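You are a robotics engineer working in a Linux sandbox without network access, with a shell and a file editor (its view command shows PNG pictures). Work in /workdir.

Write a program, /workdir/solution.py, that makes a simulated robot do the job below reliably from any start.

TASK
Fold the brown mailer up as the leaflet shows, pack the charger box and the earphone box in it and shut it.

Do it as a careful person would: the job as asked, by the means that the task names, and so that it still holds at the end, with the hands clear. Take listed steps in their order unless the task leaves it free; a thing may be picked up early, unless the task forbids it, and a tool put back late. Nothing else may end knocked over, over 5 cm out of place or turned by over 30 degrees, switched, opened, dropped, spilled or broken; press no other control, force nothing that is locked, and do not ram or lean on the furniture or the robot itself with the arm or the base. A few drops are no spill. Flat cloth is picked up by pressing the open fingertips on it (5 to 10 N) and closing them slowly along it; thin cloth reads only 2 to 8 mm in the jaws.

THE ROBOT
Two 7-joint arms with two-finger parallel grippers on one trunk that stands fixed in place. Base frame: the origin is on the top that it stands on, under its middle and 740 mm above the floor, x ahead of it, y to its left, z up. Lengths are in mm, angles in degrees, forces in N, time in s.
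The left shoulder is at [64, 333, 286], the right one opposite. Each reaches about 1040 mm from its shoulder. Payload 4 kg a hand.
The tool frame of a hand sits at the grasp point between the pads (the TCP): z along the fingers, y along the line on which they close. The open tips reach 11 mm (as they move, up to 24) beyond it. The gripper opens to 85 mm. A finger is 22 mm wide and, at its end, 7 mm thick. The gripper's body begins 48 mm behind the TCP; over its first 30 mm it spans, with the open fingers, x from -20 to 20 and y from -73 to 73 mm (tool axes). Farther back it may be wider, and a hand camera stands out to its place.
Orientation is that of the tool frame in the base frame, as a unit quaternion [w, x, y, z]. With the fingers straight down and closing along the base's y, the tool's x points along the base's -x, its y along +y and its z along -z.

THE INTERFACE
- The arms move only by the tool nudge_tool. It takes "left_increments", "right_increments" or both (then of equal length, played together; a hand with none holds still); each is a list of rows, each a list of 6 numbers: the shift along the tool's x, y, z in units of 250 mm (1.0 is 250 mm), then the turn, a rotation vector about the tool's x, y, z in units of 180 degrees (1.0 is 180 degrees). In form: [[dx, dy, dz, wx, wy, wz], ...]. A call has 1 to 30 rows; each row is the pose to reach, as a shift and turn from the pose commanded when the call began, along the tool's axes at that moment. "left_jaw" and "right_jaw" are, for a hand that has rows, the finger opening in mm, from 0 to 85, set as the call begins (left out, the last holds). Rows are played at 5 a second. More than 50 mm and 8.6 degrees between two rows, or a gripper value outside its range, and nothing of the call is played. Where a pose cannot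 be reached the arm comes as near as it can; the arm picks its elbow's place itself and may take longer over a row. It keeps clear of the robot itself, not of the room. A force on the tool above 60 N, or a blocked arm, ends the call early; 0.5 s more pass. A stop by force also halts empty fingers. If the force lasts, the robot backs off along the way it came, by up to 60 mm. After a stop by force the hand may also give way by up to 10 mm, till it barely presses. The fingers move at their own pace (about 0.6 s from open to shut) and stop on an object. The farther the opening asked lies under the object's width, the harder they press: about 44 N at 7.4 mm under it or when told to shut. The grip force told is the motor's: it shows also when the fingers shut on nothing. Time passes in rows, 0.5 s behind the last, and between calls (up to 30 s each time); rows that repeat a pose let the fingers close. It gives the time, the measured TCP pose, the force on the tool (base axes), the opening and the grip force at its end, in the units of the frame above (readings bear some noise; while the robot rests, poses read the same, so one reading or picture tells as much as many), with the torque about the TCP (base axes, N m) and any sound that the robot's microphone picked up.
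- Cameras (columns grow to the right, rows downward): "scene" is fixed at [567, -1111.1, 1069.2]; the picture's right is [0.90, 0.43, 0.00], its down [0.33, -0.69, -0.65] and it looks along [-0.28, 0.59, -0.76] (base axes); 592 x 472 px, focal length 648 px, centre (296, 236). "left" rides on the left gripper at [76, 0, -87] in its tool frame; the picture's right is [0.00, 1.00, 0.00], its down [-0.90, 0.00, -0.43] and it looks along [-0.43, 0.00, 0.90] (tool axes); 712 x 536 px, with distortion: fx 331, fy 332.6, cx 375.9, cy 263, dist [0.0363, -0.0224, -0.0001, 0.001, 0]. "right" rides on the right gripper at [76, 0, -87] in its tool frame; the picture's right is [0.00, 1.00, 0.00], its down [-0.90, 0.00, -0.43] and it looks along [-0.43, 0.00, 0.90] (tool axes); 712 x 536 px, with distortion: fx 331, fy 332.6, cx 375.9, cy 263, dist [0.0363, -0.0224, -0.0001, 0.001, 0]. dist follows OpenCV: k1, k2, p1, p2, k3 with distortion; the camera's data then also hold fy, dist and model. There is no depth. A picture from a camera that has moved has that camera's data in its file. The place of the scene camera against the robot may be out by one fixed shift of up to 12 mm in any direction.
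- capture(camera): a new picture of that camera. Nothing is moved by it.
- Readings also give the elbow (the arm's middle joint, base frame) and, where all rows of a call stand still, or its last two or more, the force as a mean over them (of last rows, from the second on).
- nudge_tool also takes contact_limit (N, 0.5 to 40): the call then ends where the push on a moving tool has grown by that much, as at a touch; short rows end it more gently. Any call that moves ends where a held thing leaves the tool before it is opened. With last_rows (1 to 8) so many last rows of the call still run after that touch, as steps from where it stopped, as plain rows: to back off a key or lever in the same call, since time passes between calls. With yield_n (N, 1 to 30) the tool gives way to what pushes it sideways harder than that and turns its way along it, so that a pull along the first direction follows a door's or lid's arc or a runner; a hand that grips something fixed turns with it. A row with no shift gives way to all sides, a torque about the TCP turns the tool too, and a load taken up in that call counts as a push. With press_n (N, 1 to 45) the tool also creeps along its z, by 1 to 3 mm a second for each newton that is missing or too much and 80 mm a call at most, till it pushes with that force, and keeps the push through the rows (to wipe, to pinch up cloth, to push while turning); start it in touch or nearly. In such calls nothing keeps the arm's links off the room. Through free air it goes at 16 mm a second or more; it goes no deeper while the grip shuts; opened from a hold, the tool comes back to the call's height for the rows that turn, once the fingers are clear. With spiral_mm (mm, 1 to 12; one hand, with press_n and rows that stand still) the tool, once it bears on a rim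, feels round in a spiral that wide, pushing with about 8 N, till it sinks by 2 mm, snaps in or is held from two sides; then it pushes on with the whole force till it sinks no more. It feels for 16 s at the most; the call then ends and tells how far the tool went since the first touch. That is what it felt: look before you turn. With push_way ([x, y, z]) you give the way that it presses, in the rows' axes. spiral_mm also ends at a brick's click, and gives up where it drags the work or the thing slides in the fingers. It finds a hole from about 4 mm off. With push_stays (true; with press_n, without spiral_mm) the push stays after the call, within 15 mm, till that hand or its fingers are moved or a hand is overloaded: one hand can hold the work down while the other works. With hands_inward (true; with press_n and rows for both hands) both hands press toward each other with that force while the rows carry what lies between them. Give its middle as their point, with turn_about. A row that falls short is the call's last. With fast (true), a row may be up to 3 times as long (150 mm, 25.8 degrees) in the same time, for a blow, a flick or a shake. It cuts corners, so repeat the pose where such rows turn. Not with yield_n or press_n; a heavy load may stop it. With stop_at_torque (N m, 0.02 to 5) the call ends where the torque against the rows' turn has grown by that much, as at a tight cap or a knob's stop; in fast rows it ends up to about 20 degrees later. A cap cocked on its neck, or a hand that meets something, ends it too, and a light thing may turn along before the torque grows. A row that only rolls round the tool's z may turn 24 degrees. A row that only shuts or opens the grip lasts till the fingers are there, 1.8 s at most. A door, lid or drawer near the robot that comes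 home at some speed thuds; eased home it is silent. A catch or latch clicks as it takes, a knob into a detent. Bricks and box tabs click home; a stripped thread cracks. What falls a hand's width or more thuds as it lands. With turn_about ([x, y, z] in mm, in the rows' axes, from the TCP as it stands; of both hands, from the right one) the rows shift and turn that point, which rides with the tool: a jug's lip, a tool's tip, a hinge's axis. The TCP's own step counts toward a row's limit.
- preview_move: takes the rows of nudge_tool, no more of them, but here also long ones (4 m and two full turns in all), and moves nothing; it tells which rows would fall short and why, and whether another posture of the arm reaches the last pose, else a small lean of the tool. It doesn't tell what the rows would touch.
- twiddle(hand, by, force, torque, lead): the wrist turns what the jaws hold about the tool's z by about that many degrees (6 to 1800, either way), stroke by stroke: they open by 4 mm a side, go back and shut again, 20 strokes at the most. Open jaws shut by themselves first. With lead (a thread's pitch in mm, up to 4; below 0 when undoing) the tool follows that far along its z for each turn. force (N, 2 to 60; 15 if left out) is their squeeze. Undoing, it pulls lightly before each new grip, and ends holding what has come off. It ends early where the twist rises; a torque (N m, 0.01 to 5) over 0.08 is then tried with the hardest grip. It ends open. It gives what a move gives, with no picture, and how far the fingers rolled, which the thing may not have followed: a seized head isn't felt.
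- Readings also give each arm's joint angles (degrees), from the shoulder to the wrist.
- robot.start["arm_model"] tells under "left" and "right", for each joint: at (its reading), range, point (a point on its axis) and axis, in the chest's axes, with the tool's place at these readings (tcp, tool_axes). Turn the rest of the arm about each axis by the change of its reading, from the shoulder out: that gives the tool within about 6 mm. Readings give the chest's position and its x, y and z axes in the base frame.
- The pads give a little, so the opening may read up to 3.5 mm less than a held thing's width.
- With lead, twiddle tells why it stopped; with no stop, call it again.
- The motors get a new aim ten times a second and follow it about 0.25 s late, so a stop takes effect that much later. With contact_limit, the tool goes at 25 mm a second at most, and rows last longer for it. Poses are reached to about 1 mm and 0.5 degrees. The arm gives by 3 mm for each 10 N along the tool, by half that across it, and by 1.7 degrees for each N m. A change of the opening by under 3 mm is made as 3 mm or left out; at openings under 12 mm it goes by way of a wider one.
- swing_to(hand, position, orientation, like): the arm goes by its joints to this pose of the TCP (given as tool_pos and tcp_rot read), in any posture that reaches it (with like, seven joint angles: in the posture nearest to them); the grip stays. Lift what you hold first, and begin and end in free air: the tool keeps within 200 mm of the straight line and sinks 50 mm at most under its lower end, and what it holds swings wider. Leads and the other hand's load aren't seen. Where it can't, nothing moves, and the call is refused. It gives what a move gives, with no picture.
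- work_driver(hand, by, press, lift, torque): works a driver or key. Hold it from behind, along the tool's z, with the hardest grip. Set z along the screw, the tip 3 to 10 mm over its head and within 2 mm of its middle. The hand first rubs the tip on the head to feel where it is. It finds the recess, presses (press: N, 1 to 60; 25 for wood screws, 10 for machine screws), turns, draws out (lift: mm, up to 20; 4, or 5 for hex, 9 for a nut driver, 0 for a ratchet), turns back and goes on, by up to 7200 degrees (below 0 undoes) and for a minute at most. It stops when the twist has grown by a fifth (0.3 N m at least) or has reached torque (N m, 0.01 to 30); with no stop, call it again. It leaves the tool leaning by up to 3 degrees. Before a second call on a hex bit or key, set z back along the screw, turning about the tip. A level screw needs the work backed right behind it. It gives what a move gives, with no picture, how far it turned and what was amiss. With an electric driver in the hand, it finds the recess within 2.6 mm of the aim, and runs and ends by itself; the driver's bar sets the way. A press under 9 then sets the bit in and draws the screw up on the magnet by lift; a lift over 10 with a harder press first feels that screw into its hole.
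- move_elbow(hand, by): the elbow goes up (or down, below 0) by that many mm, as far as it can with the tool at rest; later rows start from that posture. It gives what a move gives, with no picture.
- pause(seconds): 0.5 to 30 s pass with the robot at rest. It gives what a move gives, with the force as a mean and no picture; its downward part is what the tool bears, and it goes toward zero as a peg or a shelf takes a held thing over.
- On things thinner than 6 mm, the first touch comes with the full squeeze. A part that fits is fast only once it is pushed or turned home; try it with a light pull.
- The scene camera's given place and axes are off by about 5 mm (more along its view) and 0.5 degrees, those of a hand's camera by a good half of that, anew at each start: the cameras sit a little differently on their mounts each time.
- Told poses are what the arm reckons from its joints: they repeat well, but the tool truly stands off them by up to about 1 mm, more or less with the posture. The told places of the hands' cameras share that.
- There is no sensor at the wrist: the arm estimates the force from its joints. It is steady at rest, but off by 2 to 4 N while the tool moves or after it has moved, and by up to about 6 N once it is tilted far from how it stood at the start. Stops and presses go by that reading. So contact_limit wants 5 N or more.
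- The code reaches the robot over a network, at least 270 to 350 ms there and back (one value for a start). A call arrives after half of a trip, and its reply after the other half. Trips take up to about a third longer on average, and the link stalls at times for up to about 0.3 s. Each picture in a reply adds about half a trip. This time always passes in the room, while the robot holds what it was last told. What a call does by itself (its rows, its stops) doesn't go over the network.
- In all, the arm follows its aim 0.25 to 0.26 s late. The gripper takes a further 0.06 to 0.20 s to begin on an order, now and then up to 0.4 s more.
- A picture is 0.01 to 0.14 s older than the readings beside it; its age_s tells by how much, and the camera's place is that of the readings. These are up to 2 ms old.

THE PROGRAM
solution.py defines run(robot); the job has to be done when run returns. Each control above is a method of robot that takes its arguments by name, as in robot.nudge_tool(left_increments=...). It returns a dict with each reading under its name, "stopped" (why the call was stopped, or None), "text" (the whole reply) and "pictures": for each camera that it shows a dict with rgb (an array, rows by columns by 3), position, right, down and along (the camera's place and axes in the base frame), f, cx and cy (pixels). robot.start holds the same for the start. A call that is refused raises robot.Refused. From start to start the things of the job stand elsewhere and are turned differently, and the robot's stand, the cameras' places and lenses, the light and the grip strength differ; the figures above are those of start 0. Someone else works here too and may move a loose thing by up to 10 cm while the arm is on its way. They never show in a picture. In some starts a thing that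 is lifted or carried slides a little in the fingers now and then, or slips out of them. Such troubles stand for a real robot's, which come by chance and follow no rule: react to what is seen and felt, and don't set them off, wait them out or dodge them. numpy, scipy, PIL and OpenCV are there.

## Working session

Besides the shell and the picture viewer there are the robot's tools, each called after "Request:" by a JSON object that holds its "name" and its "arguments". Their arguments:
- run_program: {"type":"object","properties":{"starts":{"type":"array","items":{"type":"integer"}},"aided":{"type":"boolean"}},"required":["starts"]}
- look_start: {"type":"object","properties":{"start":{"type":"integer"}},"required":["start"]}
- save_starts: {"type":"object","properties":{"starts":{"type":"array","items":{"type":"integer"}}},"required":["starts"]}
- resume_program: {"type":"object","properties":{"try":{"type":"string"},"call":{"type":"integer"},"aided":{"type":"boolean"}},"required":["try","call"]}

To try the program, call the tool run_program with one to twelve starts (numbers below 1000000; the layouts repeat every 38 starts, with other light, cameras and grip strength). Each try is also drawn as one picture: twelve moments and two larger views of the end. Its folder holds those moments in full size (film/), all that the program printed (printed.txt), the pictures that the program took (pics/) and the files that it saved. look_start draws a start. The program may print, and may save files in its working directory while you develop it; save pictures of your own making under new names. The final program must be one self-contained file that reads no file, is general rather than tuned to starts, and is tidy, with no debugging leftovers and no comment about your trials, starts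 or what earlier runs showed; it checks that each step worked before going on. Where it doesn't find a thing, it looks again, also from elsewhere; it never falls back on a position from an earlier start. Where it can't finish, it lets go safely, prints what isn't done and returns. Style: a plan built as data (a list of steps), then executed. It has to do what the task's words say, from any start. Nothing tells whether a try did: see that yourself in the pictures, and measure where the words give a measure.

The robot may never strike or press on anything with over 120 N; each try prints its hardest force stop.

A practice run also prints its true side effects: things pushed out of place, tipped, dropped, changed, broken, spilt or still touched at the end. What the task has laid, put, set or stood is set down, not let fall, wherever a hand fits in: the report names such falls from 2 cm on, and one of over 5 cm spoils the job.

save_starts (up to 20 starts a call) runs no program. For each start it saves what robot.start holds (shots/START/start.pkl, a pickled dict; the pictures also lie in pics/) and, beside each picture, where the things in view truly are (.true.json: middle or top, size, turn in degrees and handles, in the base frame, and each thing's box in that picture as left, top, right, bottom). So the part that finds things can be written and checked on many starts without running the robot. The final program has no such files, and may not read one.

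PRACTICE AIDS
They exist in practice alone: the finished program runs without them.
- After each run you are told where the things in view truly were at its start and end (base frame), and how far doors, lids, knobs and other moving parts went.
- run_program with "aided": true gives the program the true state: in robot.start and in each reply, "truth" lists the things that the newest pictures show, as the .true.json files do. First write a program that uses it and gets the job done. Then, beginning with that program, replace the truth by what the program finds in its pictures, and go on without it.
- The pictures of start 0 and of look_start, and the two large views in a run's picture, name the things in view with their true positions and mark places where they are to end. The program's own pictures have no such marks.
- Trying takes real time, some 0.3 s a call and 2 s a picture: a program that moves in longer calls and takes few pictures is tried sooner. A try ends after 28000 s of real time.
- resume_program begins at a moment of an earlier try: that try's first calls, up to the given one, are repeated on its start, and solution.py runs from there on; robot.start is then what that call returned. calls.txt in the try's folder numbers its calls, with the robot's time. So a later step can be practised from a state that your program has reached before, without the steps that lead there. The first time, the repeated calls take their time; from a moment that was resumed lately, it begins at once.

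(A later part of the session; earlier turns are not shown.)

```bash
cd /workdir; sed -n 1,330p src/p6_job.py
```

```text
# ---------------------------------------------------------------- doing the job

SHOVE_FORCE = 16.0
ASIDE = {hand: posture(hand, pose(150, 700 * SIGN[hand], 300, 0))[0] for hand in HANDS}


class Hands:
    """Moves the hands about the scene and holds the mailer."""

    def __init__(self, robot):
        self.arms, self.scene = Arms(robot), Scene()
        self.held = None    # the hand that holds the mailer, and its pose in the mailer's frame
        self.anchor = None  # where that hand took hold

    def holds(self, hand):
        return self.held is not None and self.held[0] == hand

    def body(self, hand):
        return posture(hand, self.arms.told[hand])[0]

    def route(self, hand, goal, load=None):
        return plan_route(self.scene, hand, self.arms.told[hand], goal, self.body(OTHER[hand]), load)

    def raise_elbow(self, hand):
        if norm(self.body(hand)[ELBOW] - self.arms.reading[hand + "_elbow"]) > 70:
            self.arms.take(self.arms.robot.move_elbow(hand=hand, by=200))
        self.arms.settle(hand)

    def follow(self, hand, route):
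        stopped = self.arms.play({hand: route})
        if not stopped:
            self.raise_elbow(hand)
        if stopped or norm((self.arms.told[hand] - route[-1])[:3]) > 10:
            raise Halt(f"the {hand} hand didn't get through: {stopped or 'it fell short'}")

    def make_room(self, hand, poses, always=False):
        """Take this hand out of the way of those poses of the other hand."""
        other = posture(OTHER[hand], np.reshape(poses, (-1, 7)))[0]
        if not always and mutual_gap(other, self.body(hand)).min() > 45:
            return
        rests = with_jaw(rest_poses(hand), self.arms.told[hand][JAW])
        balls, room, _ = self.scene.reach(hand, rests)
        apart = mutual_gap(balls[:, None], other).min(-1)
        merit = (3 * np.minimum(room, 30) + 6 * np.minimum(apart, 35) + np.minimum(apart, 200 if always else 90)
                 - 0.1 * norm((rests - self.arms.told[hand])[:, :4]))
        for index in [k for k in np.argsort(-merit) if room[k] > 5][:5]:
            route = self.route(hand, rests[index])
            if route is not None:
                return self.follow(hand, route)

    def travel(self, hand, goal, load=None):
        """Go through free air; the other hand makes room if it is free to."""
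        other, route, gap = OTHER[hand], None, 0
        if not self.holds(other):
            route = plan_route(self.scene, hand, self.arms.told[hand], goal, ASIDE[other], load)
            wanted = np.reshape(goal if route is None else route, (-1, 7))
            self.make_room(other, wanted)
            gap = mutual_gap(posture(hand, wanted)[0], self.body(other)).min()
        if route is None or gap < 40:
            detour = self.route(hand, goal, load)
            route = route if detour is None and gap > ARMS_APART else detour
        if route is None:
            raise Halt(f"there is no clear way for the {hand} hand")
        self.follow(hand, route)

    def at(self, poses):
        return placed(self.scene.mailer, poses)

    def way_in(self, hold):
        """The poses that lead down to a hold; a pinch comes over its panel's edge."""
        if backs(hold):
            return np.array([drawn_back(shifted(hold, y=14), 70), shifted(hold, y=14), hold])
        if not pinches(hold):
            return np.array([drawn_back(hold, 80), drawn_back(hold, 8)])
        name = "front wall" if hold[Y] < 0 else "flap"
        out, z = underside(self.scene.folds[name], 58)
        out *= np.sign(hold[Y])
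        edge = shifted(drawn_back(hold, max(z - 8 - hold[Z], 1)), y=out)
        return np.array([drawn_back(edge, 42), edge, hold])

    def press(self, hand, force, touch=None):
        """Bear down from the pose of first touch till the force is there.  Returns the force."""
        touch = self.arms.told[hand] if touch is None else touch
        free, depth, borne = self.arms.force(hand), force / 4, 0.0
        for _ in range(6):
            if self.arms.move(hand, pressing(hand, touch, depth), 3):
                continue
            borne = (self.arms.force(hand) - free)[2]
            if borne > 0.87 * force or depth > force + 8:
                break
            depth = min(depth * force / max(borne, 1), depth + force / 4)
        return borne

    def take_hold(self, hand, hold):
        if self.holds(hand) and norm(self.held[1] - hold) < 1:
            return
        self.let_go()
        way = self.at(self.way_in(hold))
        self.make_room(OTHER[hand], way)
        self.travel(hand, way[0])
        self.held, self.anchor = (hand, hold), unwound(hand, self.at(hold))
        self.arms.move(hand, way[1:], 15)
        if backs(hold):
            good = True
        elif pinches(hold):
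            self.arms.move(hand, with_jaw(way[-1], 0))
            good = 0.5 < self.arms.gap(hand) < 8
        else:
            good = self.press(hand, HOLD_FORCE, self.at(hold)) > HOLD_FORCE / 2
        if not good:
            raise Halt(f"the {hand} hand didn't get hold of the mailer")

    def let_go(self):
        if self.held is None:
            return
        (hand, hold), self.held = self.held, None
        here = self.arms.told[hand]
        if pinches(hold):
            self.arms.move(hand, with_jaw(here, hold[JAW]))
        self.arms.move(hand, self.by_anchor(hold, self.way_in(hold)[::-1]), 20)

    def by_anchor(self, hold, poses):
        """Poses in the mailer's frame, counted from where that hold was taken."""
        return self.at(poses) + self.anchor - self.at(hold)

    def drag(self, hand, grip, places):
        self.take_hold(hand, grip)
        path = with_jaw(placed(places, grip), 0)
        self.make_room(OTHER[hand], path, self.arms.told[OTHER[hand]][Z] < 280)
        stopped = self.arms.move(hand, path)
        self.anchor = with_jaw(self.arms.told[hand], grip[JAW])
        turn = self.anchor[YAW] - grip[YAW]
        self.scene.mailer = np.r_[self.anchor[:2] - turned(grip, turn), turn]
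        if stopped:
            raise Halt(f"the mailer didn't come along: {stopped}")

    def shove(self, stroke):
        """Press on the flat blank and slide; it follows about half the way.  Returns the hand."""
        starts = self.at(SHOVERS)
        paths = np.array([shifted(starts, *(share * stroke[:2])) for share in np.linspace(0, 1, 5)])
        rooms = np.array([np.minimum(self.scene.reach(hand, paths)[1].min(0), 70) for hand in HANDS])
        index, choice = np.unravel_index((rooms - norm(starts[:, LEAN_X:JAW])).argmax(), rooms.shape)
        hand, start = HANDS[index], starts[choice]
        self.let_go()
        self.make_room(OTHER[hand], paths[:, choice])
        self.travel(hand, shifted(start, z=60))
        self.arms.move(hand, shifted(start, z=6), 15)
        self.press(hand, SHOVE_FORCE, start)
        self.arms.move(hand, shifted(self.arms.told[hand], *stroke[:2]), 10)
        self.arms.move(hand, shifted(self.arms.told[hand], z=100), 25)
        self.scene.mailer = self.scene.mailer + stroke / 2
        return hand

    def lift_edge(self, hand, stroke):
        """Bear on a panel's edge, lift it and draw off.  Returns what went wrong, or None."""
        keys, toward = self.at(stroke.keys), self.scene.mailer[2] + stroke.toward
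        way = stack(cos(toward), sin(toward), 0)
        stopped = self.arms.push(hand, keys, way, stroke.bears)
        beyond = (self.arms.told[hand] - keys[-1])[:3] @ way
        log('   edge beyond %.1f' % beyond, self.arms.told[hand][:3] - keys[-1][:3])
        self.arms.move(hand, shifted(self.arms.told[hand], *(-(30 + beyond) * way)), 10)
        self.arms.settle(hand)
        return stopped or ("the card's edge slipped off the fingers" if beyond > 18 else None)

    def make_up(self, hand, keys):
        """Push on along the last stretch till the hand is truly at its end."""
        way = (keys[-1] - keys[-2])[:3] / norm((keys[-1] - keys[-2])[:3])
        holder, hold = self.held
        for _ in range(3):
            given = (self.arms.measured(holder) - self.anchor) * (hold[JAW] <= GRIP_OPENING)
            short = (keys[-1] + given - self.arms.measured(hand))[:3] @ way
            log('   short %.1f' % short)
            if short < 0.7 or self.arms.move(hand, shifted(self.arms.told[hand], *(short * way)), 8):
                break

    def strike(self, hand, strokes):
        tilt = 0.0
        for stroke in strokes:
            if stroke.unless and self.scene.folds[stroke.unless[0]] > stroke.unless[1]:
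                continue
            if stroke.tilt != tilt:
                tilt, (holder, hold) = stroke.tilt, self.held
                self.arms.move(holder, with_jaw(self.by_anchor(hold, tilted(hold, tilt)), 0), 4, 2)
            if stroke.bears:
                trouble = self.lift_edge(hand, stroke)
            else:
                trouble = self.arms.move(hand, self.at(stroke.keys), stroke.step)
            if trouble:
                self.arms.move(hand, drawn_back(self.arms.told[hand], 60), 15)
                raise Halt(trouble)
            if stroke.exact:
                self.make_up(hand, self.at(stroke.keys))
            if stroke.presses:
                self.press(hand, stroke.presses)
            if stroke.dwell:
                self.arms.wait(stroke.dwell)


# The left hand's poses for a first look round, clear of whatever the room may hold.
SURVEY = [pose(330, 170, 400, -90, jaw=85), pose(360, 170, 470, 0, 25, 180, 85),
          pose(320, 170, 440, 0, 20, 0, 85), pose(300, 200, 470, 90, jaw=85)]


class Watch(Hands):
    """Finds the things and keeps the scene up to date."""

    def __init__(self, robot):
        super().__init__(robot)
        self.eyes = Eyes(self.arms)

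    def look(self, *cameras):
        return self.eyes.developed(self.eyes.capture(*cameras), self.scene)

    def free_hand(self, point):
        return min(HANDS, key=lambda hand: 9999 * self.holds(hand) + norm(SHOULDER[hand][:2] - point[:2]))

    def view_from(self, hand, targets, unlike=()):
        """Take a hand to where its camera sees these groups of points.  Returns its pose."""
        start = self.arms.told[hand]
        for goal in plan_views(self.scene, hand, start, self.body(OTHER[hand]), targets, unlike)[:5]:
            if norm(goal - start) < 1:
                break
            route = self.route(hand, goal)
            if route is not None:
                self.follow(hand, route)
                break
        return self.arms.told[hand].copy()

    def card_marks(self, names=PANELS):
        shapes = outlines(self.scene.folds)
        points = np.concatenate([along_sides(shapes[name], 14)[0] for name in names])
        return to_base(self.scene.mailer, points[::len(points) // 70 + 1])

    def look_round(self):
        """Find the table, the leaflet and the blank from high up.  Returns the views."""
        arms, scene, eyes = self.arms, self.scene, self.eyes
        views = eyes.views_of(arms.robot.start)
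        for count, stance in enumerate(SURVEY):
            arms.play({hand: arms.path(hand, [
                with_jaw(shifted(arms.told[hand], z=max(330 - arms.told[hand][Z], 0)), 85),
                stance * [1, SIGN[hand], 1, SIGN[hand], 1, 1, 1]]) for hand in HANDS})
            for hand in HANDS:
                self.raise_elbow(hand)
            views += eyes.capture(*CAMERAS)
            if count:
                eyes.balance(views)
                table = find_table(eyes.developed(views, scene))
                if table is not None:
                    scene.table, scene.leaflet = find_leaflet(views, table)
                if scene.leaflet is not None:
                    scene.mailer = find_card(eyes.developed(views, scene), FLAT, (250, 0), 620,
                                             np.arange(0, 360, 5.0))
                if scene.mailer is not None:
                    return views
        raise Halt("the table, the leaflet and the flat mailer weren't all found")

    def survey(self):
        """Find everything, and learn from close views of the blank how the cameras sit."""
        scene, views = self.scene, self.look_round()
        for hand in sorted(HANDS, key=lambda hand: SIGN[hand] * scene.mailer[1]):
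            first = self.view_from(hand, [self.card_marks()])
            views += self.look(hand)
            self.view_from(hand, [self.card_marks()], [first])
            views += self.look(hand)
            if SIGN[hand] * scene.mailer[1] <= 0:
                self.make_room(hand, pose(*scene.mailer[:2], 150, 0), always=True)
        fit = align(views, MAILER, np.r_[scene.mailer, np.zeros(len(PANELS))],
                    np.r_[10, 10, 4, np.zeros(len(PANELS))], (14, 9, 6, 4, 3, 3), CAMERAS)
        scene.mailer = fit.state[:3]
        log('calibrated', scene.mailer, fit.doubt[:3], round(fit.share(), 2), self.eyes.flaws)
        for name in reversed(BOXES):
            if not self.spot_box(views, name, np.array([200, 0]), 800):
                self.seek_box(name, scene.mailer)

    def see_mailer(self, views, guesses=({},)):
        """Bring the mailer's place and folds up to date.  Returns the fit, if it is sound."""
        scene = self.scene
        fit = read_card(views, scene.mailer, scene.folds, guesses)
        if fit.sought.sum() > 60 and fit.share() < 0.45:
            place = find_card(views, folds_of(fit), scene.mailer, 160,
                              scene.mailer[2] + np.arange(-50, 51, 5.0))
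            if place is not None:
                fit = max(fit, read_card(views, place, scene.folds, guesses), key=Fit.score)
        if fit.share() < 0.35:
            return None
        scene.mailer, scene.folds = fit.state[:3], folds_of(fit)
        return fit

    def inspect(self, hand, names, guesses):
        """Look at those panels, from elsewhere if need be, till their folds are known."""
        views, stances = [], []
        for _ in range(3):
            stances.append(self.view_from(hand, [self.card_marks(names or PANELS), self.card_marks()], stances))
            views += self.look(hand) if views else self.look("scene", hand)
            fit = self.see_mailer(views, guesses)
            if fit and fit.doubt[:2].max() < 1.5 and all(
                    fit.doubt[3 + NAMES.index(name)] < 3.5 for name in names):
                return
        if not fit:
            raise Halt("the mailer wasn't found where it should be")

    def spot_box(self, views, name, centre, reach):
        """Look for a box on the table in these views.  Returns whether it was found."""
        scene = self.scene

        def allowed(places):
            spots = places * [1, 1, 0]
            return np.min([scene.inset(spots), scene.room_gap(spots) - 20]
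                          + [scene.box_gap(spots, other) - 15 for other in scene.boxes if other != name]
                          + [box_gap(to_local(scene.mailer, spots), -TRAY, TRAY)], 0) > 0
        place = find_box(views, name, centre, reach, allowed)
        if place is not None:
            scene.boxes[name] = place
        return place is not None

    def spot_packed(self, views, name):
        """Look for a box in the tray in these views.  Returns whether it lies there."""
        mailer = self.scene.mailer
        place = find_box(views, name, mailer, 90, lambda places: (np.abs(
            to_local(mailer, places)[:, :2]) < TRAY[:2] - 24).all(-1), CARD)
        if place is not None:
            self.scene.packed[name] = np.r_[to_local(mailer, place)[:2], place[2] - mailer[2]]
        return place is not None

    def seek_box(self, name, near):
        """Look for a box all over the table, beginning near that place."""
        scene = self.scene
        scene.boxes.pop(name, None)
```

```bash
cd /workdir; sed -n 330,610p src/p6_job.py; cat dev/h.py dev/log.py dev/mk.sh dev/vt.py
```

```text
        scene.boxes.pop(name, None)
        spots = to_base(scene.table, lattice(TABLE - 140, (5, 3), 0))
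        spots = spots[(scene.room_gap(spots) > 40) & (spots[:, 0] > -60) & (norm(spots) < 900)]
        for spot in [near * [1, 1, 0], *spots[np.argsort(norm(spots[:, :2] - near[:2]))]]:
            hand = self.free_hand(spot)
            self.view_from(hand, [spot + lattice((110, 110), (5, 5), 10)])
            views = self.look("scene", hand)
            hide_card(views, scene)
            if self.spot_box(views, name, spot, 340) or (
                    scene.folds["back wall"] > 60 and self.spot_packed(views, name)):
                return
        raise Halt(f"the {name} wasn't found")


ATTEMPTS = 5


class Job(Watch):
    """Carries out the steps, checks each and tries again where one has failed."""

    def __init__(self, robot):
        super().__init__(robot)
        self.costs = {}         # for each step, what each place of the grid would cost
        self.carried = None     # the hand that carries a box, its name, the grip, where it lay

    def grip_box(self, hand, name, grip):
        """Take a box from the table and lift it."""
        scene, expected = self.scene, self.scene.boxes[name]
        self.travel(hand, shifted(placed(expected, grip), z=70))
        sought = not self.spot_box(self.look(hand), name, expected, 170)
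        if sought:
            self.seek_box(name, expected)
        change = scene.boxes.get(name, expected + 99) - expected
        change[2] = wrap(2 * change[2]) / 2
        if norm(change) > 15:
            raise Halt(f"the {name} has been moved")
        down = placed(expected + change, grip)
        above = shifted(down, z=70)
        if sought:
            self.travel(hand, above)
        self.carried = hand, name, grip, expected + change
        del scene.boxes[name]
        stopped = self.arms.move(hand, [above, shifted(down, z=25), down], 12)
        if not stopped:
            self.arms.move(hand, with_jaw(down, 0))
        if stopped or not self.has_box():
            self.arms.move(hand, [with_jaw(self.arms.told[hand], BOX_OPENING), above], 20)
            raise Halt(f"the {hand} hand didn't get hold of the {name}")
        self.arms.move(hand, with_jaw(above, 0), 15)

    def has_box(self):
        hand, name = self.carried[:2]
        return self.arms.told[hand][JAW] == 0 and abs(self.arms.gap(hand) - BOXES[name][1] + 1) < 4.5

    def carry(self, goal):
        """Take the box there and see how it sits in the fingers.  Returns the grip and views."""
        hand, name, grip, home = self.carried
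        self.travel(hand, with_jaw(goal, 0), load_of(name, grip))
        if not self.has_box():
            raise Halt(f"the {hand} hand has lost the {name}")
        views, shape = self.look(hand), Held(name, self.arms.measured(hand))
        fit = max((align(views, shape, grip + [along, 0, 0, 0, lean, 0, 0], np.array([5, 1, 4, 1, 8, 1, 0]),
                         (9, 6, 4, 3, 2)) for along in (0, -10, 10) for lean in (0, -12, 12)),
                  key=Fit.score)
        log('   in hand', fit.state - grip, fit.doubt, round(fit.share(), 2))
        if fit.share() > 0.5:
            grip = np.where(np.abs(fit.state - grip) > 2.5 * fit.doubt + 0.5, fit.state, grip)
        self.carried = hand, name, grip, home
        axes, origin = shape.frame(grip)
        hide(views, lattice(BOXES[name][:2] / 2 - 6, (9, 5), 10) @ axes + origin, 14)
        return grip, views

    def set_down(self, place):
        hand, name, grip, _ = self.carried
        grip, _ = self.carry(shifted(placed(place, grip * LEVEL), z=45))
        down = with_jaw(placed(place, grip * LEVEL), 0)
        if self.arms.move(hand, [shifted(down, z=12), down], 8) and not self.has_box():
            raise Halt(f"the {hand} hand has lost the {name}")
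        self.arms.move(hand, with_jaw(self.arms.told[hand], BOX_OPENING))
        self.carried, self.scene.boxes[name] = None, place
        self.arms.move(hand, with_jaw(shifted(down, z=70), BOX_OPENING), 25)

    def can_carry(self, hand, name, taken, grip, goal):
        """Whether there is a way through the air to a box lying so, and with it to that pose."""
        others = replace(self.scene, boxes={k: v for k, v in self.scene.boxes.items() if k != name})
        up = unwound(hand, shifted(placed(taken, grip), z=70))
        legs = (self.arms.told[hand], up, None), (up, with_jaw(goal, 0), load_of(name, grip))
        return all(plan_route(others, hand, a, b, ASIDE[OTHER[hand]], load) is not None
                   for a, b, load in legs)

    def park(self, name, choices):
        """Move a box by the first of these choices for which there is a way through the air."""
        self.let_go()
        for hand, grip, place in choices:
            over = shifted(placed(place, grip * LEVEL), z=45)
            if self.can_carry(hand, name, self.scene.boxes[name], grip, over):
                log('   parks', name, hand, grip, place)
                self.grip_box(hand, name, grip)
                return self.set_down(place)

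    def clear(self, ground, steps):
        """Move the boxes that lie on that ground, or where they can't be taken for packing."""
        scene = self.scene
        for name in list(scene.boxes):
            ease = max(packing_room(scene, hand, name).max() for hand in HANDS)
            if scene.box_gap(ground, name).min() < 22 or ease < ENOUGH:
                needed = np.r_[ground, ground_needed(scene, steps, self.costs)]
                self.park(name, plan_parking(scene, name, needed))

    def cramped(self, step):
        return step.rooms(self.scene, self.scene.mailer[None])[0] < ENOUGH

    def make_ready(self, step, later):
        """Bring the mailer to where there is room for the step, and clear the ground for it."""
        scene, steps = self.scene, [step, *later]
        if handles(scene.folds) and self.cramped(step):
            costs = self.costs[step.name]
            if isinstance(step, Pack):
                costs = costs + cost_of(step.rooms(scene, GRID))
            legs = plan_drag(scene, costs)
            self.clear(trail(scene.folds, np.concatenate([leg[2] for leg in legs])), steps)
            for hand, grip, places in legs:
                log('   drag', hand, grip, places[-1])
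                self.drag(hand, grip, places)
                self.see_mailer(self.look("scene", hand))
        for _ in range(0 if handles(scene.folds) else 4):
            stroke = plan_shove(scene, step)[1]
            if stroke.any():
                log('   shove', stroke)
                self.clear(trail(scene.folds, between(scene.mailer, scene.mailer + stroke)), steps)
                self.inspect(self.shove(stroke), [], [{}])
            if not stroke.any() or not self.cramped(step):
                break
        if isinstance(step, Fold):
            self.clear(footprint(step, scene.mailer) if handles(scene.folds)
                       else ground_needed(scene, steps, self.costs), steps)

    def fold(self, step):
        scene = self.scene
        room, index, way, take = best_ways(scene, step, scene.mailer[None], self.held)[0]
        hand, strokes, hold = HANDS[int(index)], step.ways[int(way)], step.holds[int(take)]
        log(' room %.1f' % room, hand, 'hold', hold, 'way', strokes[1].keys[0])
        if room < -8:
            raise Halt("there is no room for the hands")
        try:
            self.take_hold(OTHER[hand], hold)
            self.travel(hand, self.at(strokes[0].keys[0]))
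        except Halt:
            step.awkward[int(way)] += 6
            step.awkward[:, int(take)] += 12
            raise
        expected = scene.mailer
        self.see_mailer(self.look(*CAMERAS))
        if norm((scene.mailer - expected) * [1, 1, 2]) > 10:
            raise Halt("the mailer has been moved")
        log(' work')
        self.strike(hand, strokes)
        self.check(step, hand)

    def check(self, step, hand):
        before = self.scene.folds
        guesses = [{name: before[name] + share * (angle - before[name])
                    for name, angle in step.sets.items()} for share in (1, 0.75, 0.5, 0.25, 0)]
        self.scene.folds = {**before, **step.sets}
        self.inspect(hand, list(step.goal), guesses)

    def choose_grip(self, step):
        """The hand and grip for packing a box.  If there is none, the box is brought nearer."""
        scene, name = self.scene, step.name
        in_tray = step.in_tray(scene, scene.mailer[None])[0]
        rooms = np.minimum(in_tray[:, None], [packing_room(scene, hand, name) for hand in HANDS])
        log(' room', rooms.ravel())
        for best in np.argsort(-rooms, None)[:5]:
            index, end, choice = np.unravel_index(best, rooms.shape)
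            hand, grip, taken = HANDS[index], step.grips[choice], scene.boxes[name] + [0, 0, 180 * end]
            if rooms.flat[best] > -4 and self.can_carry(
                    hand, name, taken, grip, self.at(step.strokes(grip)[0].keys[0])):
                scene.boxes[name] = taken
                return hand, grip
        packer = HANDS[in_tray.max(-1).argmax()]
        self.park(name, plan_parking(scene, name, footprint(step, scene.mailer), packer))
        raise Halt(f"the {name} couldn't be taken where it lay")

    def pack(self, step):
        scene, name = self.scene, step.name
        self.let_go()
        hand, meant = self.choose_grip(step)
        self.grip_box(hand, name, meant)
        grip, views = self.carry(self.at(step.strokes(meant)[0].keys[0]))
        if (np.abs(grip - meant) > [10, 9, 7, 9, 9, 9, 9]).any():
            raise Halt(f"the {name} has slid in the fingers")
        expected = scene.mailer
        self.see_mailer(views + self.look("scene"))
        if norm((scene.mailer - expected) * [1, 1, 2]) > 25:
            raise Halt("the mailer has been moved")
        log(' work')
        self.strike(hand, step.strokes(grip))
        self.carried = None
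        self.view_from(hand, [to_base(scene.mailer, lattice((70, 40), (8, 5), 24)), self.card_marks()])
        views = self.look("scene", hand)
        self.see_mailer(views)
        hide_card(views, scene)
        if not self.spot_packed(views, name):
            self.seek_box(name, scene.mailer)

    def recover(self, step):
        """After a mishap: free the hands, and see again where everything is."""
        self.let_go()
        if self.carried and self.has_box():
            self.set_down(self.carried[3])
        if self.carried:
            (hand, name, *_), self.carried = self.carried, None
            self.seek_box(name, self.arms.told[hand][:3])
        hand = min(HANDS, key=lambda hand: norm(self.arms.told[hand][:2] - self.scene.mailer[:2]))
        if isinstance(step, Fold):
            self.check(step, hand)
        else:
            self.inspect(hand, [], [{}])

    def reached(self, step, attempts):
        """Whether the step is done; after two attempts the least that will do is enough."""
        if isinstance(step, Pack):
            return step.name in self.scene.packed
        return all(self.scene.folds[name] >= (good if attempts < 2 else least)
                   for name, (least, good) in step.goal.items())

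    def carry_out(self, step, later):
        attempts, trouble = 0, None
        for _ in range(2 * ATTEMPTS):
            try:
                if trouble:
                    trouble = self.recover(step)
                else:
                    if step.anew and attempts:
                        before, step = step.before, step.anew(self.scene.folds)
                        step.prepare({**before, **{name: self.scene.folds[name] for name in step.sets}})
                    attempts += 1
                    self.make_ready(step, later)
                    (self.pack if isinstance(step, Pack) else self.fold)(step)
            except Halt as mishap:
                trouble = mishap
                log('HALT', mishap)
            if not trouble and self.reached(step, attempts):
                return
            if not trouble and attempts == ATTEMPTS:
                break
        raise Halt(trouble or "it didn't stay so")

    def withdraw(self):
        """Let go of everything and take both hands up and away."""
        for action in (self.let_go, lambda: self.carried and self.has_box() and self.set_down(self.carried[3]),
                       *(lambda hand=hand: self.step_back(hand) for hand in HANDS)):
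            try:
                action()
            except Halt as trouble:
                print(f"While withdrawing: {trouble}.")

    def step_back(self, hand):
        if self.scene.mailer is not None and self.arms.told[hand][Z] < 200:
            self.make_room(hand, pose(*self.scene.mailer[:2], 150, 0), always=True)


def run(robot):
    job, steps = Job(robot), None
    try:
        job.survey()
        steps = make_plan(job.scene)
        job.costs = outlook(replace(job.scene, boxes={}), steps)
        while steps:
            log('==', steps[0].name)
            job.carry_out(steps[0], steps[1:])
            steps.pop(0)
        print("The mailer is folded, packed and shut.")
    except (Halt, robot.Refused) as trouble:
        print(f"Stopped: {trouble}.  Not done:",
              ", ".join(step.name for step in steps) if steps else "the whole job")
    job.withdraw()

# ---- dev harness: logs vision against truth, substitutes truth where ASSIST says so
import pickle as _pk, traceback as _tb
ASSIST=globals().get('ASSIST',True)
REC={'caps':{},'calls':[]}
TN={'flap':'tuck flap','left wing':'left lid wing','right wing':'right lid wing'}
SHORT={n:SH.get(TN.get(n,n),n) for n in PANELS}
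KNOWN={}
def truth_now():
    for x in SPY.truth or []: KNOWN[x['name']]=x
    if not SPY.truth: return None
    fresh={x['name'] for x in SPY.truth}
    m=KNOWN['brown mailer']
    return dict(mailer=np.array([*m['centre'][:2],m['yaw']],float),folds={n:KNOWN.get('brown mailer '+TN.get(n,n),{}).get('now',0.0) for n in PANELS},
        fresh={n for n in PANELS if ('brown mailer '+TN.get(n,n)).replace(' floor','') in fresh}|(fresh&set(BOXES)),
        boxes={n:np.array([*KNOWN[n]['centre'][:2],KNOWN[n]['yaw'],KNOWN[n]['centre'][2],KNOWN[n]['tilt']],float) for n in BOXES if n in KNOWN})
def wrapm(cls,name,f):
    old=getattr(cls,name); setattr(cls,name,lambda self,*a,**k:f(old,self,*a,**k))
def _views(old,E,reply):
    vs=old(E,reply)
    for v in vs:
        v.id=(SPY.n,v.camera); REC['caps'][v.id]=dict(reading={k:x for k,x in E.arms.reading.items() if k not in('pictures','truth')},truth=truth_now()); REC['greys']=E.greys
    return vs
wrapm(Eyes,'views_of',_views)
def _rec(J,kind,views,**k):
    REC['calls'].append(dict(kind=kind,step=getattr(J,'now',''),views=[v.id for v in views],scene=_pk.loads(_pk.dumps(J.scene.__dict__)),flaws=dict(J.eyes.flaws),truth=truth_now(),**k)); REC['greys']=J.eyes.greys
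    _pk.dump(REC,open('rec.pkl','wb'))
def _see(old,J,views,*a,**k):
    _rec(J,'see',views,args=a,kw=k); t=_time.process_time(); sc=J.scene
    try: fit=old(J,views,*a,**k)
    except Halt: raise
    except Exception:
        if not ASSIST: raise
        log(_tb.format_exc()); fit=None
    T=truth_now(); head='   see %s %.1fs %s'%([v.id[0] for v in views],_time.process_time()-t,fit and '%.2f'%fit.share())
    if T is None:
        log(head,sc.mailer,' '.join('%s=%d'%(SHORT[n],x) for n,x in sc.folds.items() if abs(x)>3)); return fit
    e=sc.mailer-T['mailer']; e[2]=wrap(e[2]); bad={n:(sc.folds[n],T['folds'][n]) for n in T['fresh']&set(PANELS) if abs(sc.folds[n]-T['folds'][n])>5}
    log(head,'err',e,' '.join('%s %d/%d'%(SHORT[n],*x) for n,x in bad.items()))
    if ASSIST:
        if fit is None or norm(e[:2])>3 or abs(e[2])>2: log('   SUBST place'); sc.mailer=sc.mailer-e
        sc.folds={**sc.folds,**{n:x[1] for n,x in bad.items()}}
        if fit is None: fit=Fit(np.r_[sc.mailer,list(sc.folds.values())],np.zeros(30),np.ones(1),np.ones(1))
    return fit
wrapm(Watch,'see_mailer',_see)
_find_box=find_box
def find_box(views,name,centre,reach,allowed,rise=0.0):
    _rec(JOB,'box',views,name=name,centre=centre,reach=reach,rise=rise)
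    p=_find_box(views,name,centre,reach,allowed,rise); T=truth_now()
    if T and name in T['boxes']:
        b=T['boxes'][name]; e=None if p is None else np.r_[p[:2]-b[:2],wrap(2*(p[2]-b[2]))/2]
        log('   found',name,p,'err',e,'z,tilt',b[3:],'in mailer',to_local(T['mailer'],b[:3]*[1,1,0])[:2])
        there=name in T['fresh'] and norm(b[:2]-centre[:2])<reach and allowed(b[None,:3])[0]
        if ASSIST and there and (e is None or norm(e[:2])>4 or abs(e[2])>5): log('   SUBST box'); p=b[:3].copy()
    else: log('   found',name,p,None if p is None or not rise else to_local(JOB.scene.mailer,p*[1,1,0]))
    return p
def _carry(old,J,goal):
    g,views=old(J,goal); T=truth_now(); hand,name=J.carried[:2]; _rec(J,'held',views,hand=hand,name=name,grip=g,pose=J.arms.measured(hand))
    if T and name in T['boxes']:
        ax,og=Held(name,J.arms.measured(hand)).frame(g); b=T['boxes'][name]; log('   held err',og+ax[2]*BOXES[name][2]/2-b[[0,1,3]],'tilt',b[4])
    return g,views
wrapm(Job,'carry',_carry)
def _co(old,J,step,later):
    J.now=step.name; _pk.dump(dict(scene=J.scene.__dict__,flaws=J.eyes.flaws,greys=J.eyes.greys,held=J.held,anchor=J.anchor,told=J.arms.told,steps=[s.name for s in (step,*later)]),open('state_%d.pkl'%SPY.n,'wb'))
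    if not hasattr(J,'dumped'): J.dumped=1; _pk.dump({k:np.float32(v) for k,v in J.costs.items()},open('costs.pkl','wb'))
    log('   at call',SPY.n); old(J,step,later)
wrapm(Job,'carry_out',_co)
def _vf(old,J,h,*a):
    p=old(J,h,*a); log('   view',h,p); return p
wrapm(Watch,'view_from',_vf)
def _init(old,J,r):
    global JOB; JOB=J; old(J,r)
wrapm(Job,'__init__',_init)
_run=run
def run(robot):
    global SPY; SPY=Spy(robot)
    try: _run(SPY)
    except Exception: log(_tb.format_exc()); print(_tb.format_exc()[-600:])
    log('END',truth_now())

# ---- dev logging
import time as _time
np.set_printoptions(precision=1, suppress=True, linewidth=220)
LOG=open('log.txt','w')
PEND=[]
def log(*a):
    if PEND: print(PEND.pop(),file=LOG)
    print(*a,file=LOG,flush=True)
_play=Arms.play
def _logged(self,paths,*a,**k):
    r=_play(self,paths,*a,**k)
    if PEND:
        for h in paths:
            if norm(self.lag(h))>1.4: PEND[0]+=' lag%s'%np.round(self.lag(h),1)
        print(PEND.pop(),file=LOG,flush=True)
    return r
Arms.play=_logged
SH={'right inner wall':'Ri','right wall top':'Rt','right outer wall':'Ro','right front ear':'Rfe','right back ear':'Rbe','right lid wing':'Rw','left inner wall':'Li','left wall top':'Lt','left outer wall':'Lo','left front ear':'Lfe','left back ear':'Lbe','left lid wing':'Lw','front wall':'F','back wall':'B','lid':'Lid','tuck flap':'T'}
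def tstr(r):
    out=[]
    for x in sorted(r.get('truth',[]) or [],key=lambda x:SH.get(x['name'][13:],'')):
        n=x['name']
        if n=='brown mailer': out.append('M%d,%d,%d y%d t%d'%(*x['centre'],x['yaw'],x['tilt']))
        elif n[13:] in SH and abs(x['now'])>=1: out.append('%s=%d'%(SH[n[13:]],x['now']))
    return ' '.join(out)
class Spy:
    def __init__(s,r): s.r=r; s.start=r.start; s.Refused=r.Refused; s.n=0; s.truth=r.start.get('truth')
    def __getattr__(s,name):
        f=getattr(s.r,name)
        def call(**k):
            r=f(**k); s.n+=1
            if r.get('truth'): s.truth=r['truth']
            if name in('nudge_tool','pause','move_elbow'):
                hs=[h for h in HANDS if h+'_increments' in k]
                fs=' '.join('%s[%d %d %d]'%(h[0],*r[h+'_contact_force']) for h in HANDS)
                extra=[l for l in r['text'].split('\n') if 'reach' in l or 'short' in l]
                if PEND: print(PEND.pop(),file=LOG,flush=True)
                PEND.append(' '.join(map(str,('  #%d %.0fs'%(s.n,r['time_s']),name[:5],''.join(h[0].upper()+str(len(k[h+'_increments']))+' g%.1f'%r[h+'_finger_gap'] for h in hs),fs,tstr(r),r['stopped'] or '',r.get('sound') or '',*extra))))
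            return r
        return call
#!/bin/bash
cd /workdir; cat src/p1_robot.py src/p2_world.py src/p3_steps.py src/p4_planner.py $(ls src/p5_*.py 2>/dev/null) src/p6_job.py dev/log.py "$@" > solution.py; python3 -m py_compile solution.py
import sys,time,pickle,json,glob
for f in ('p1_robot','p2_world','p3_steps','p4_planner','p5_vision'): exec(open(f'/workdir/src/{f}.py').read())
np.set_printoptions(precision=1,suppress=True,linewidth=200)
def log(*a): print(*a)
KS=(38,39,40,41,42,43,45,46,48,49,51,53)
def poses_of(r): return {h:pose_of(r[h+'_tool_pos'],r[h+'_tcp_rot'],r[h+'_finger_gap']) for h in HANDS}
def survey_views(k):
    data,truth=pickle.load(open(f'/workdir/runs/041_start{k}/data.pkl','rb'))
    flaws={c:np.zeros(6) for c in CAMERAS}
    views=[View(c,p,robot_balls(r,poses_of(r)),flaws) for c,p,r in data]
    for c in CAMERAS:
        w=plain_grey([v for v in views if v.camera==c])
        for v in views:
            if v.camera==c: v.develop(w); v.white=w
    return views,{n:np.array([*t['centre'][:2],t['yaw']]) for n,t in truth.items() if 'centre' in t and 'yaw' in t}
def sheet(ims,cols,w=356):
    ims=[cv2.resize(np.uint8(np.clip(i,0,255)),(w,w*3//4),interpolation=cv2.INTER_AREA) for i in ims]
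    while len(ims)%cols: ims.append(ims[0]*0)
    cv2.imwrite('/tmp/v.png',np.vstack([np.hstack(ims[i:i+cols]) for i in range(0,len(ims),cols)])[:,:,::-1])
def draw(v,shape,state,im=None,col=(0,255,255)):
    im=np.ascontiguousarray(np.uint8(np.clip(v.rgb*1.3,0,255))) if im is None else im
    P=shape.edges(state)[0]; px,ok=v.shows(P); ok&=shape.open_to(state,v.position)
    for p in px[ok]: cv2.circle(im,tuple(np.int32(np.round(p*8))),8,col,-1,cv2.LINE_AA,3)
    return im
def perr(a,b,mod=360): return None if a is None or b is None else np.r_[a[:2]-b[:2],(a[2]-b[2]+mod/2)%mod-mod/2]
```

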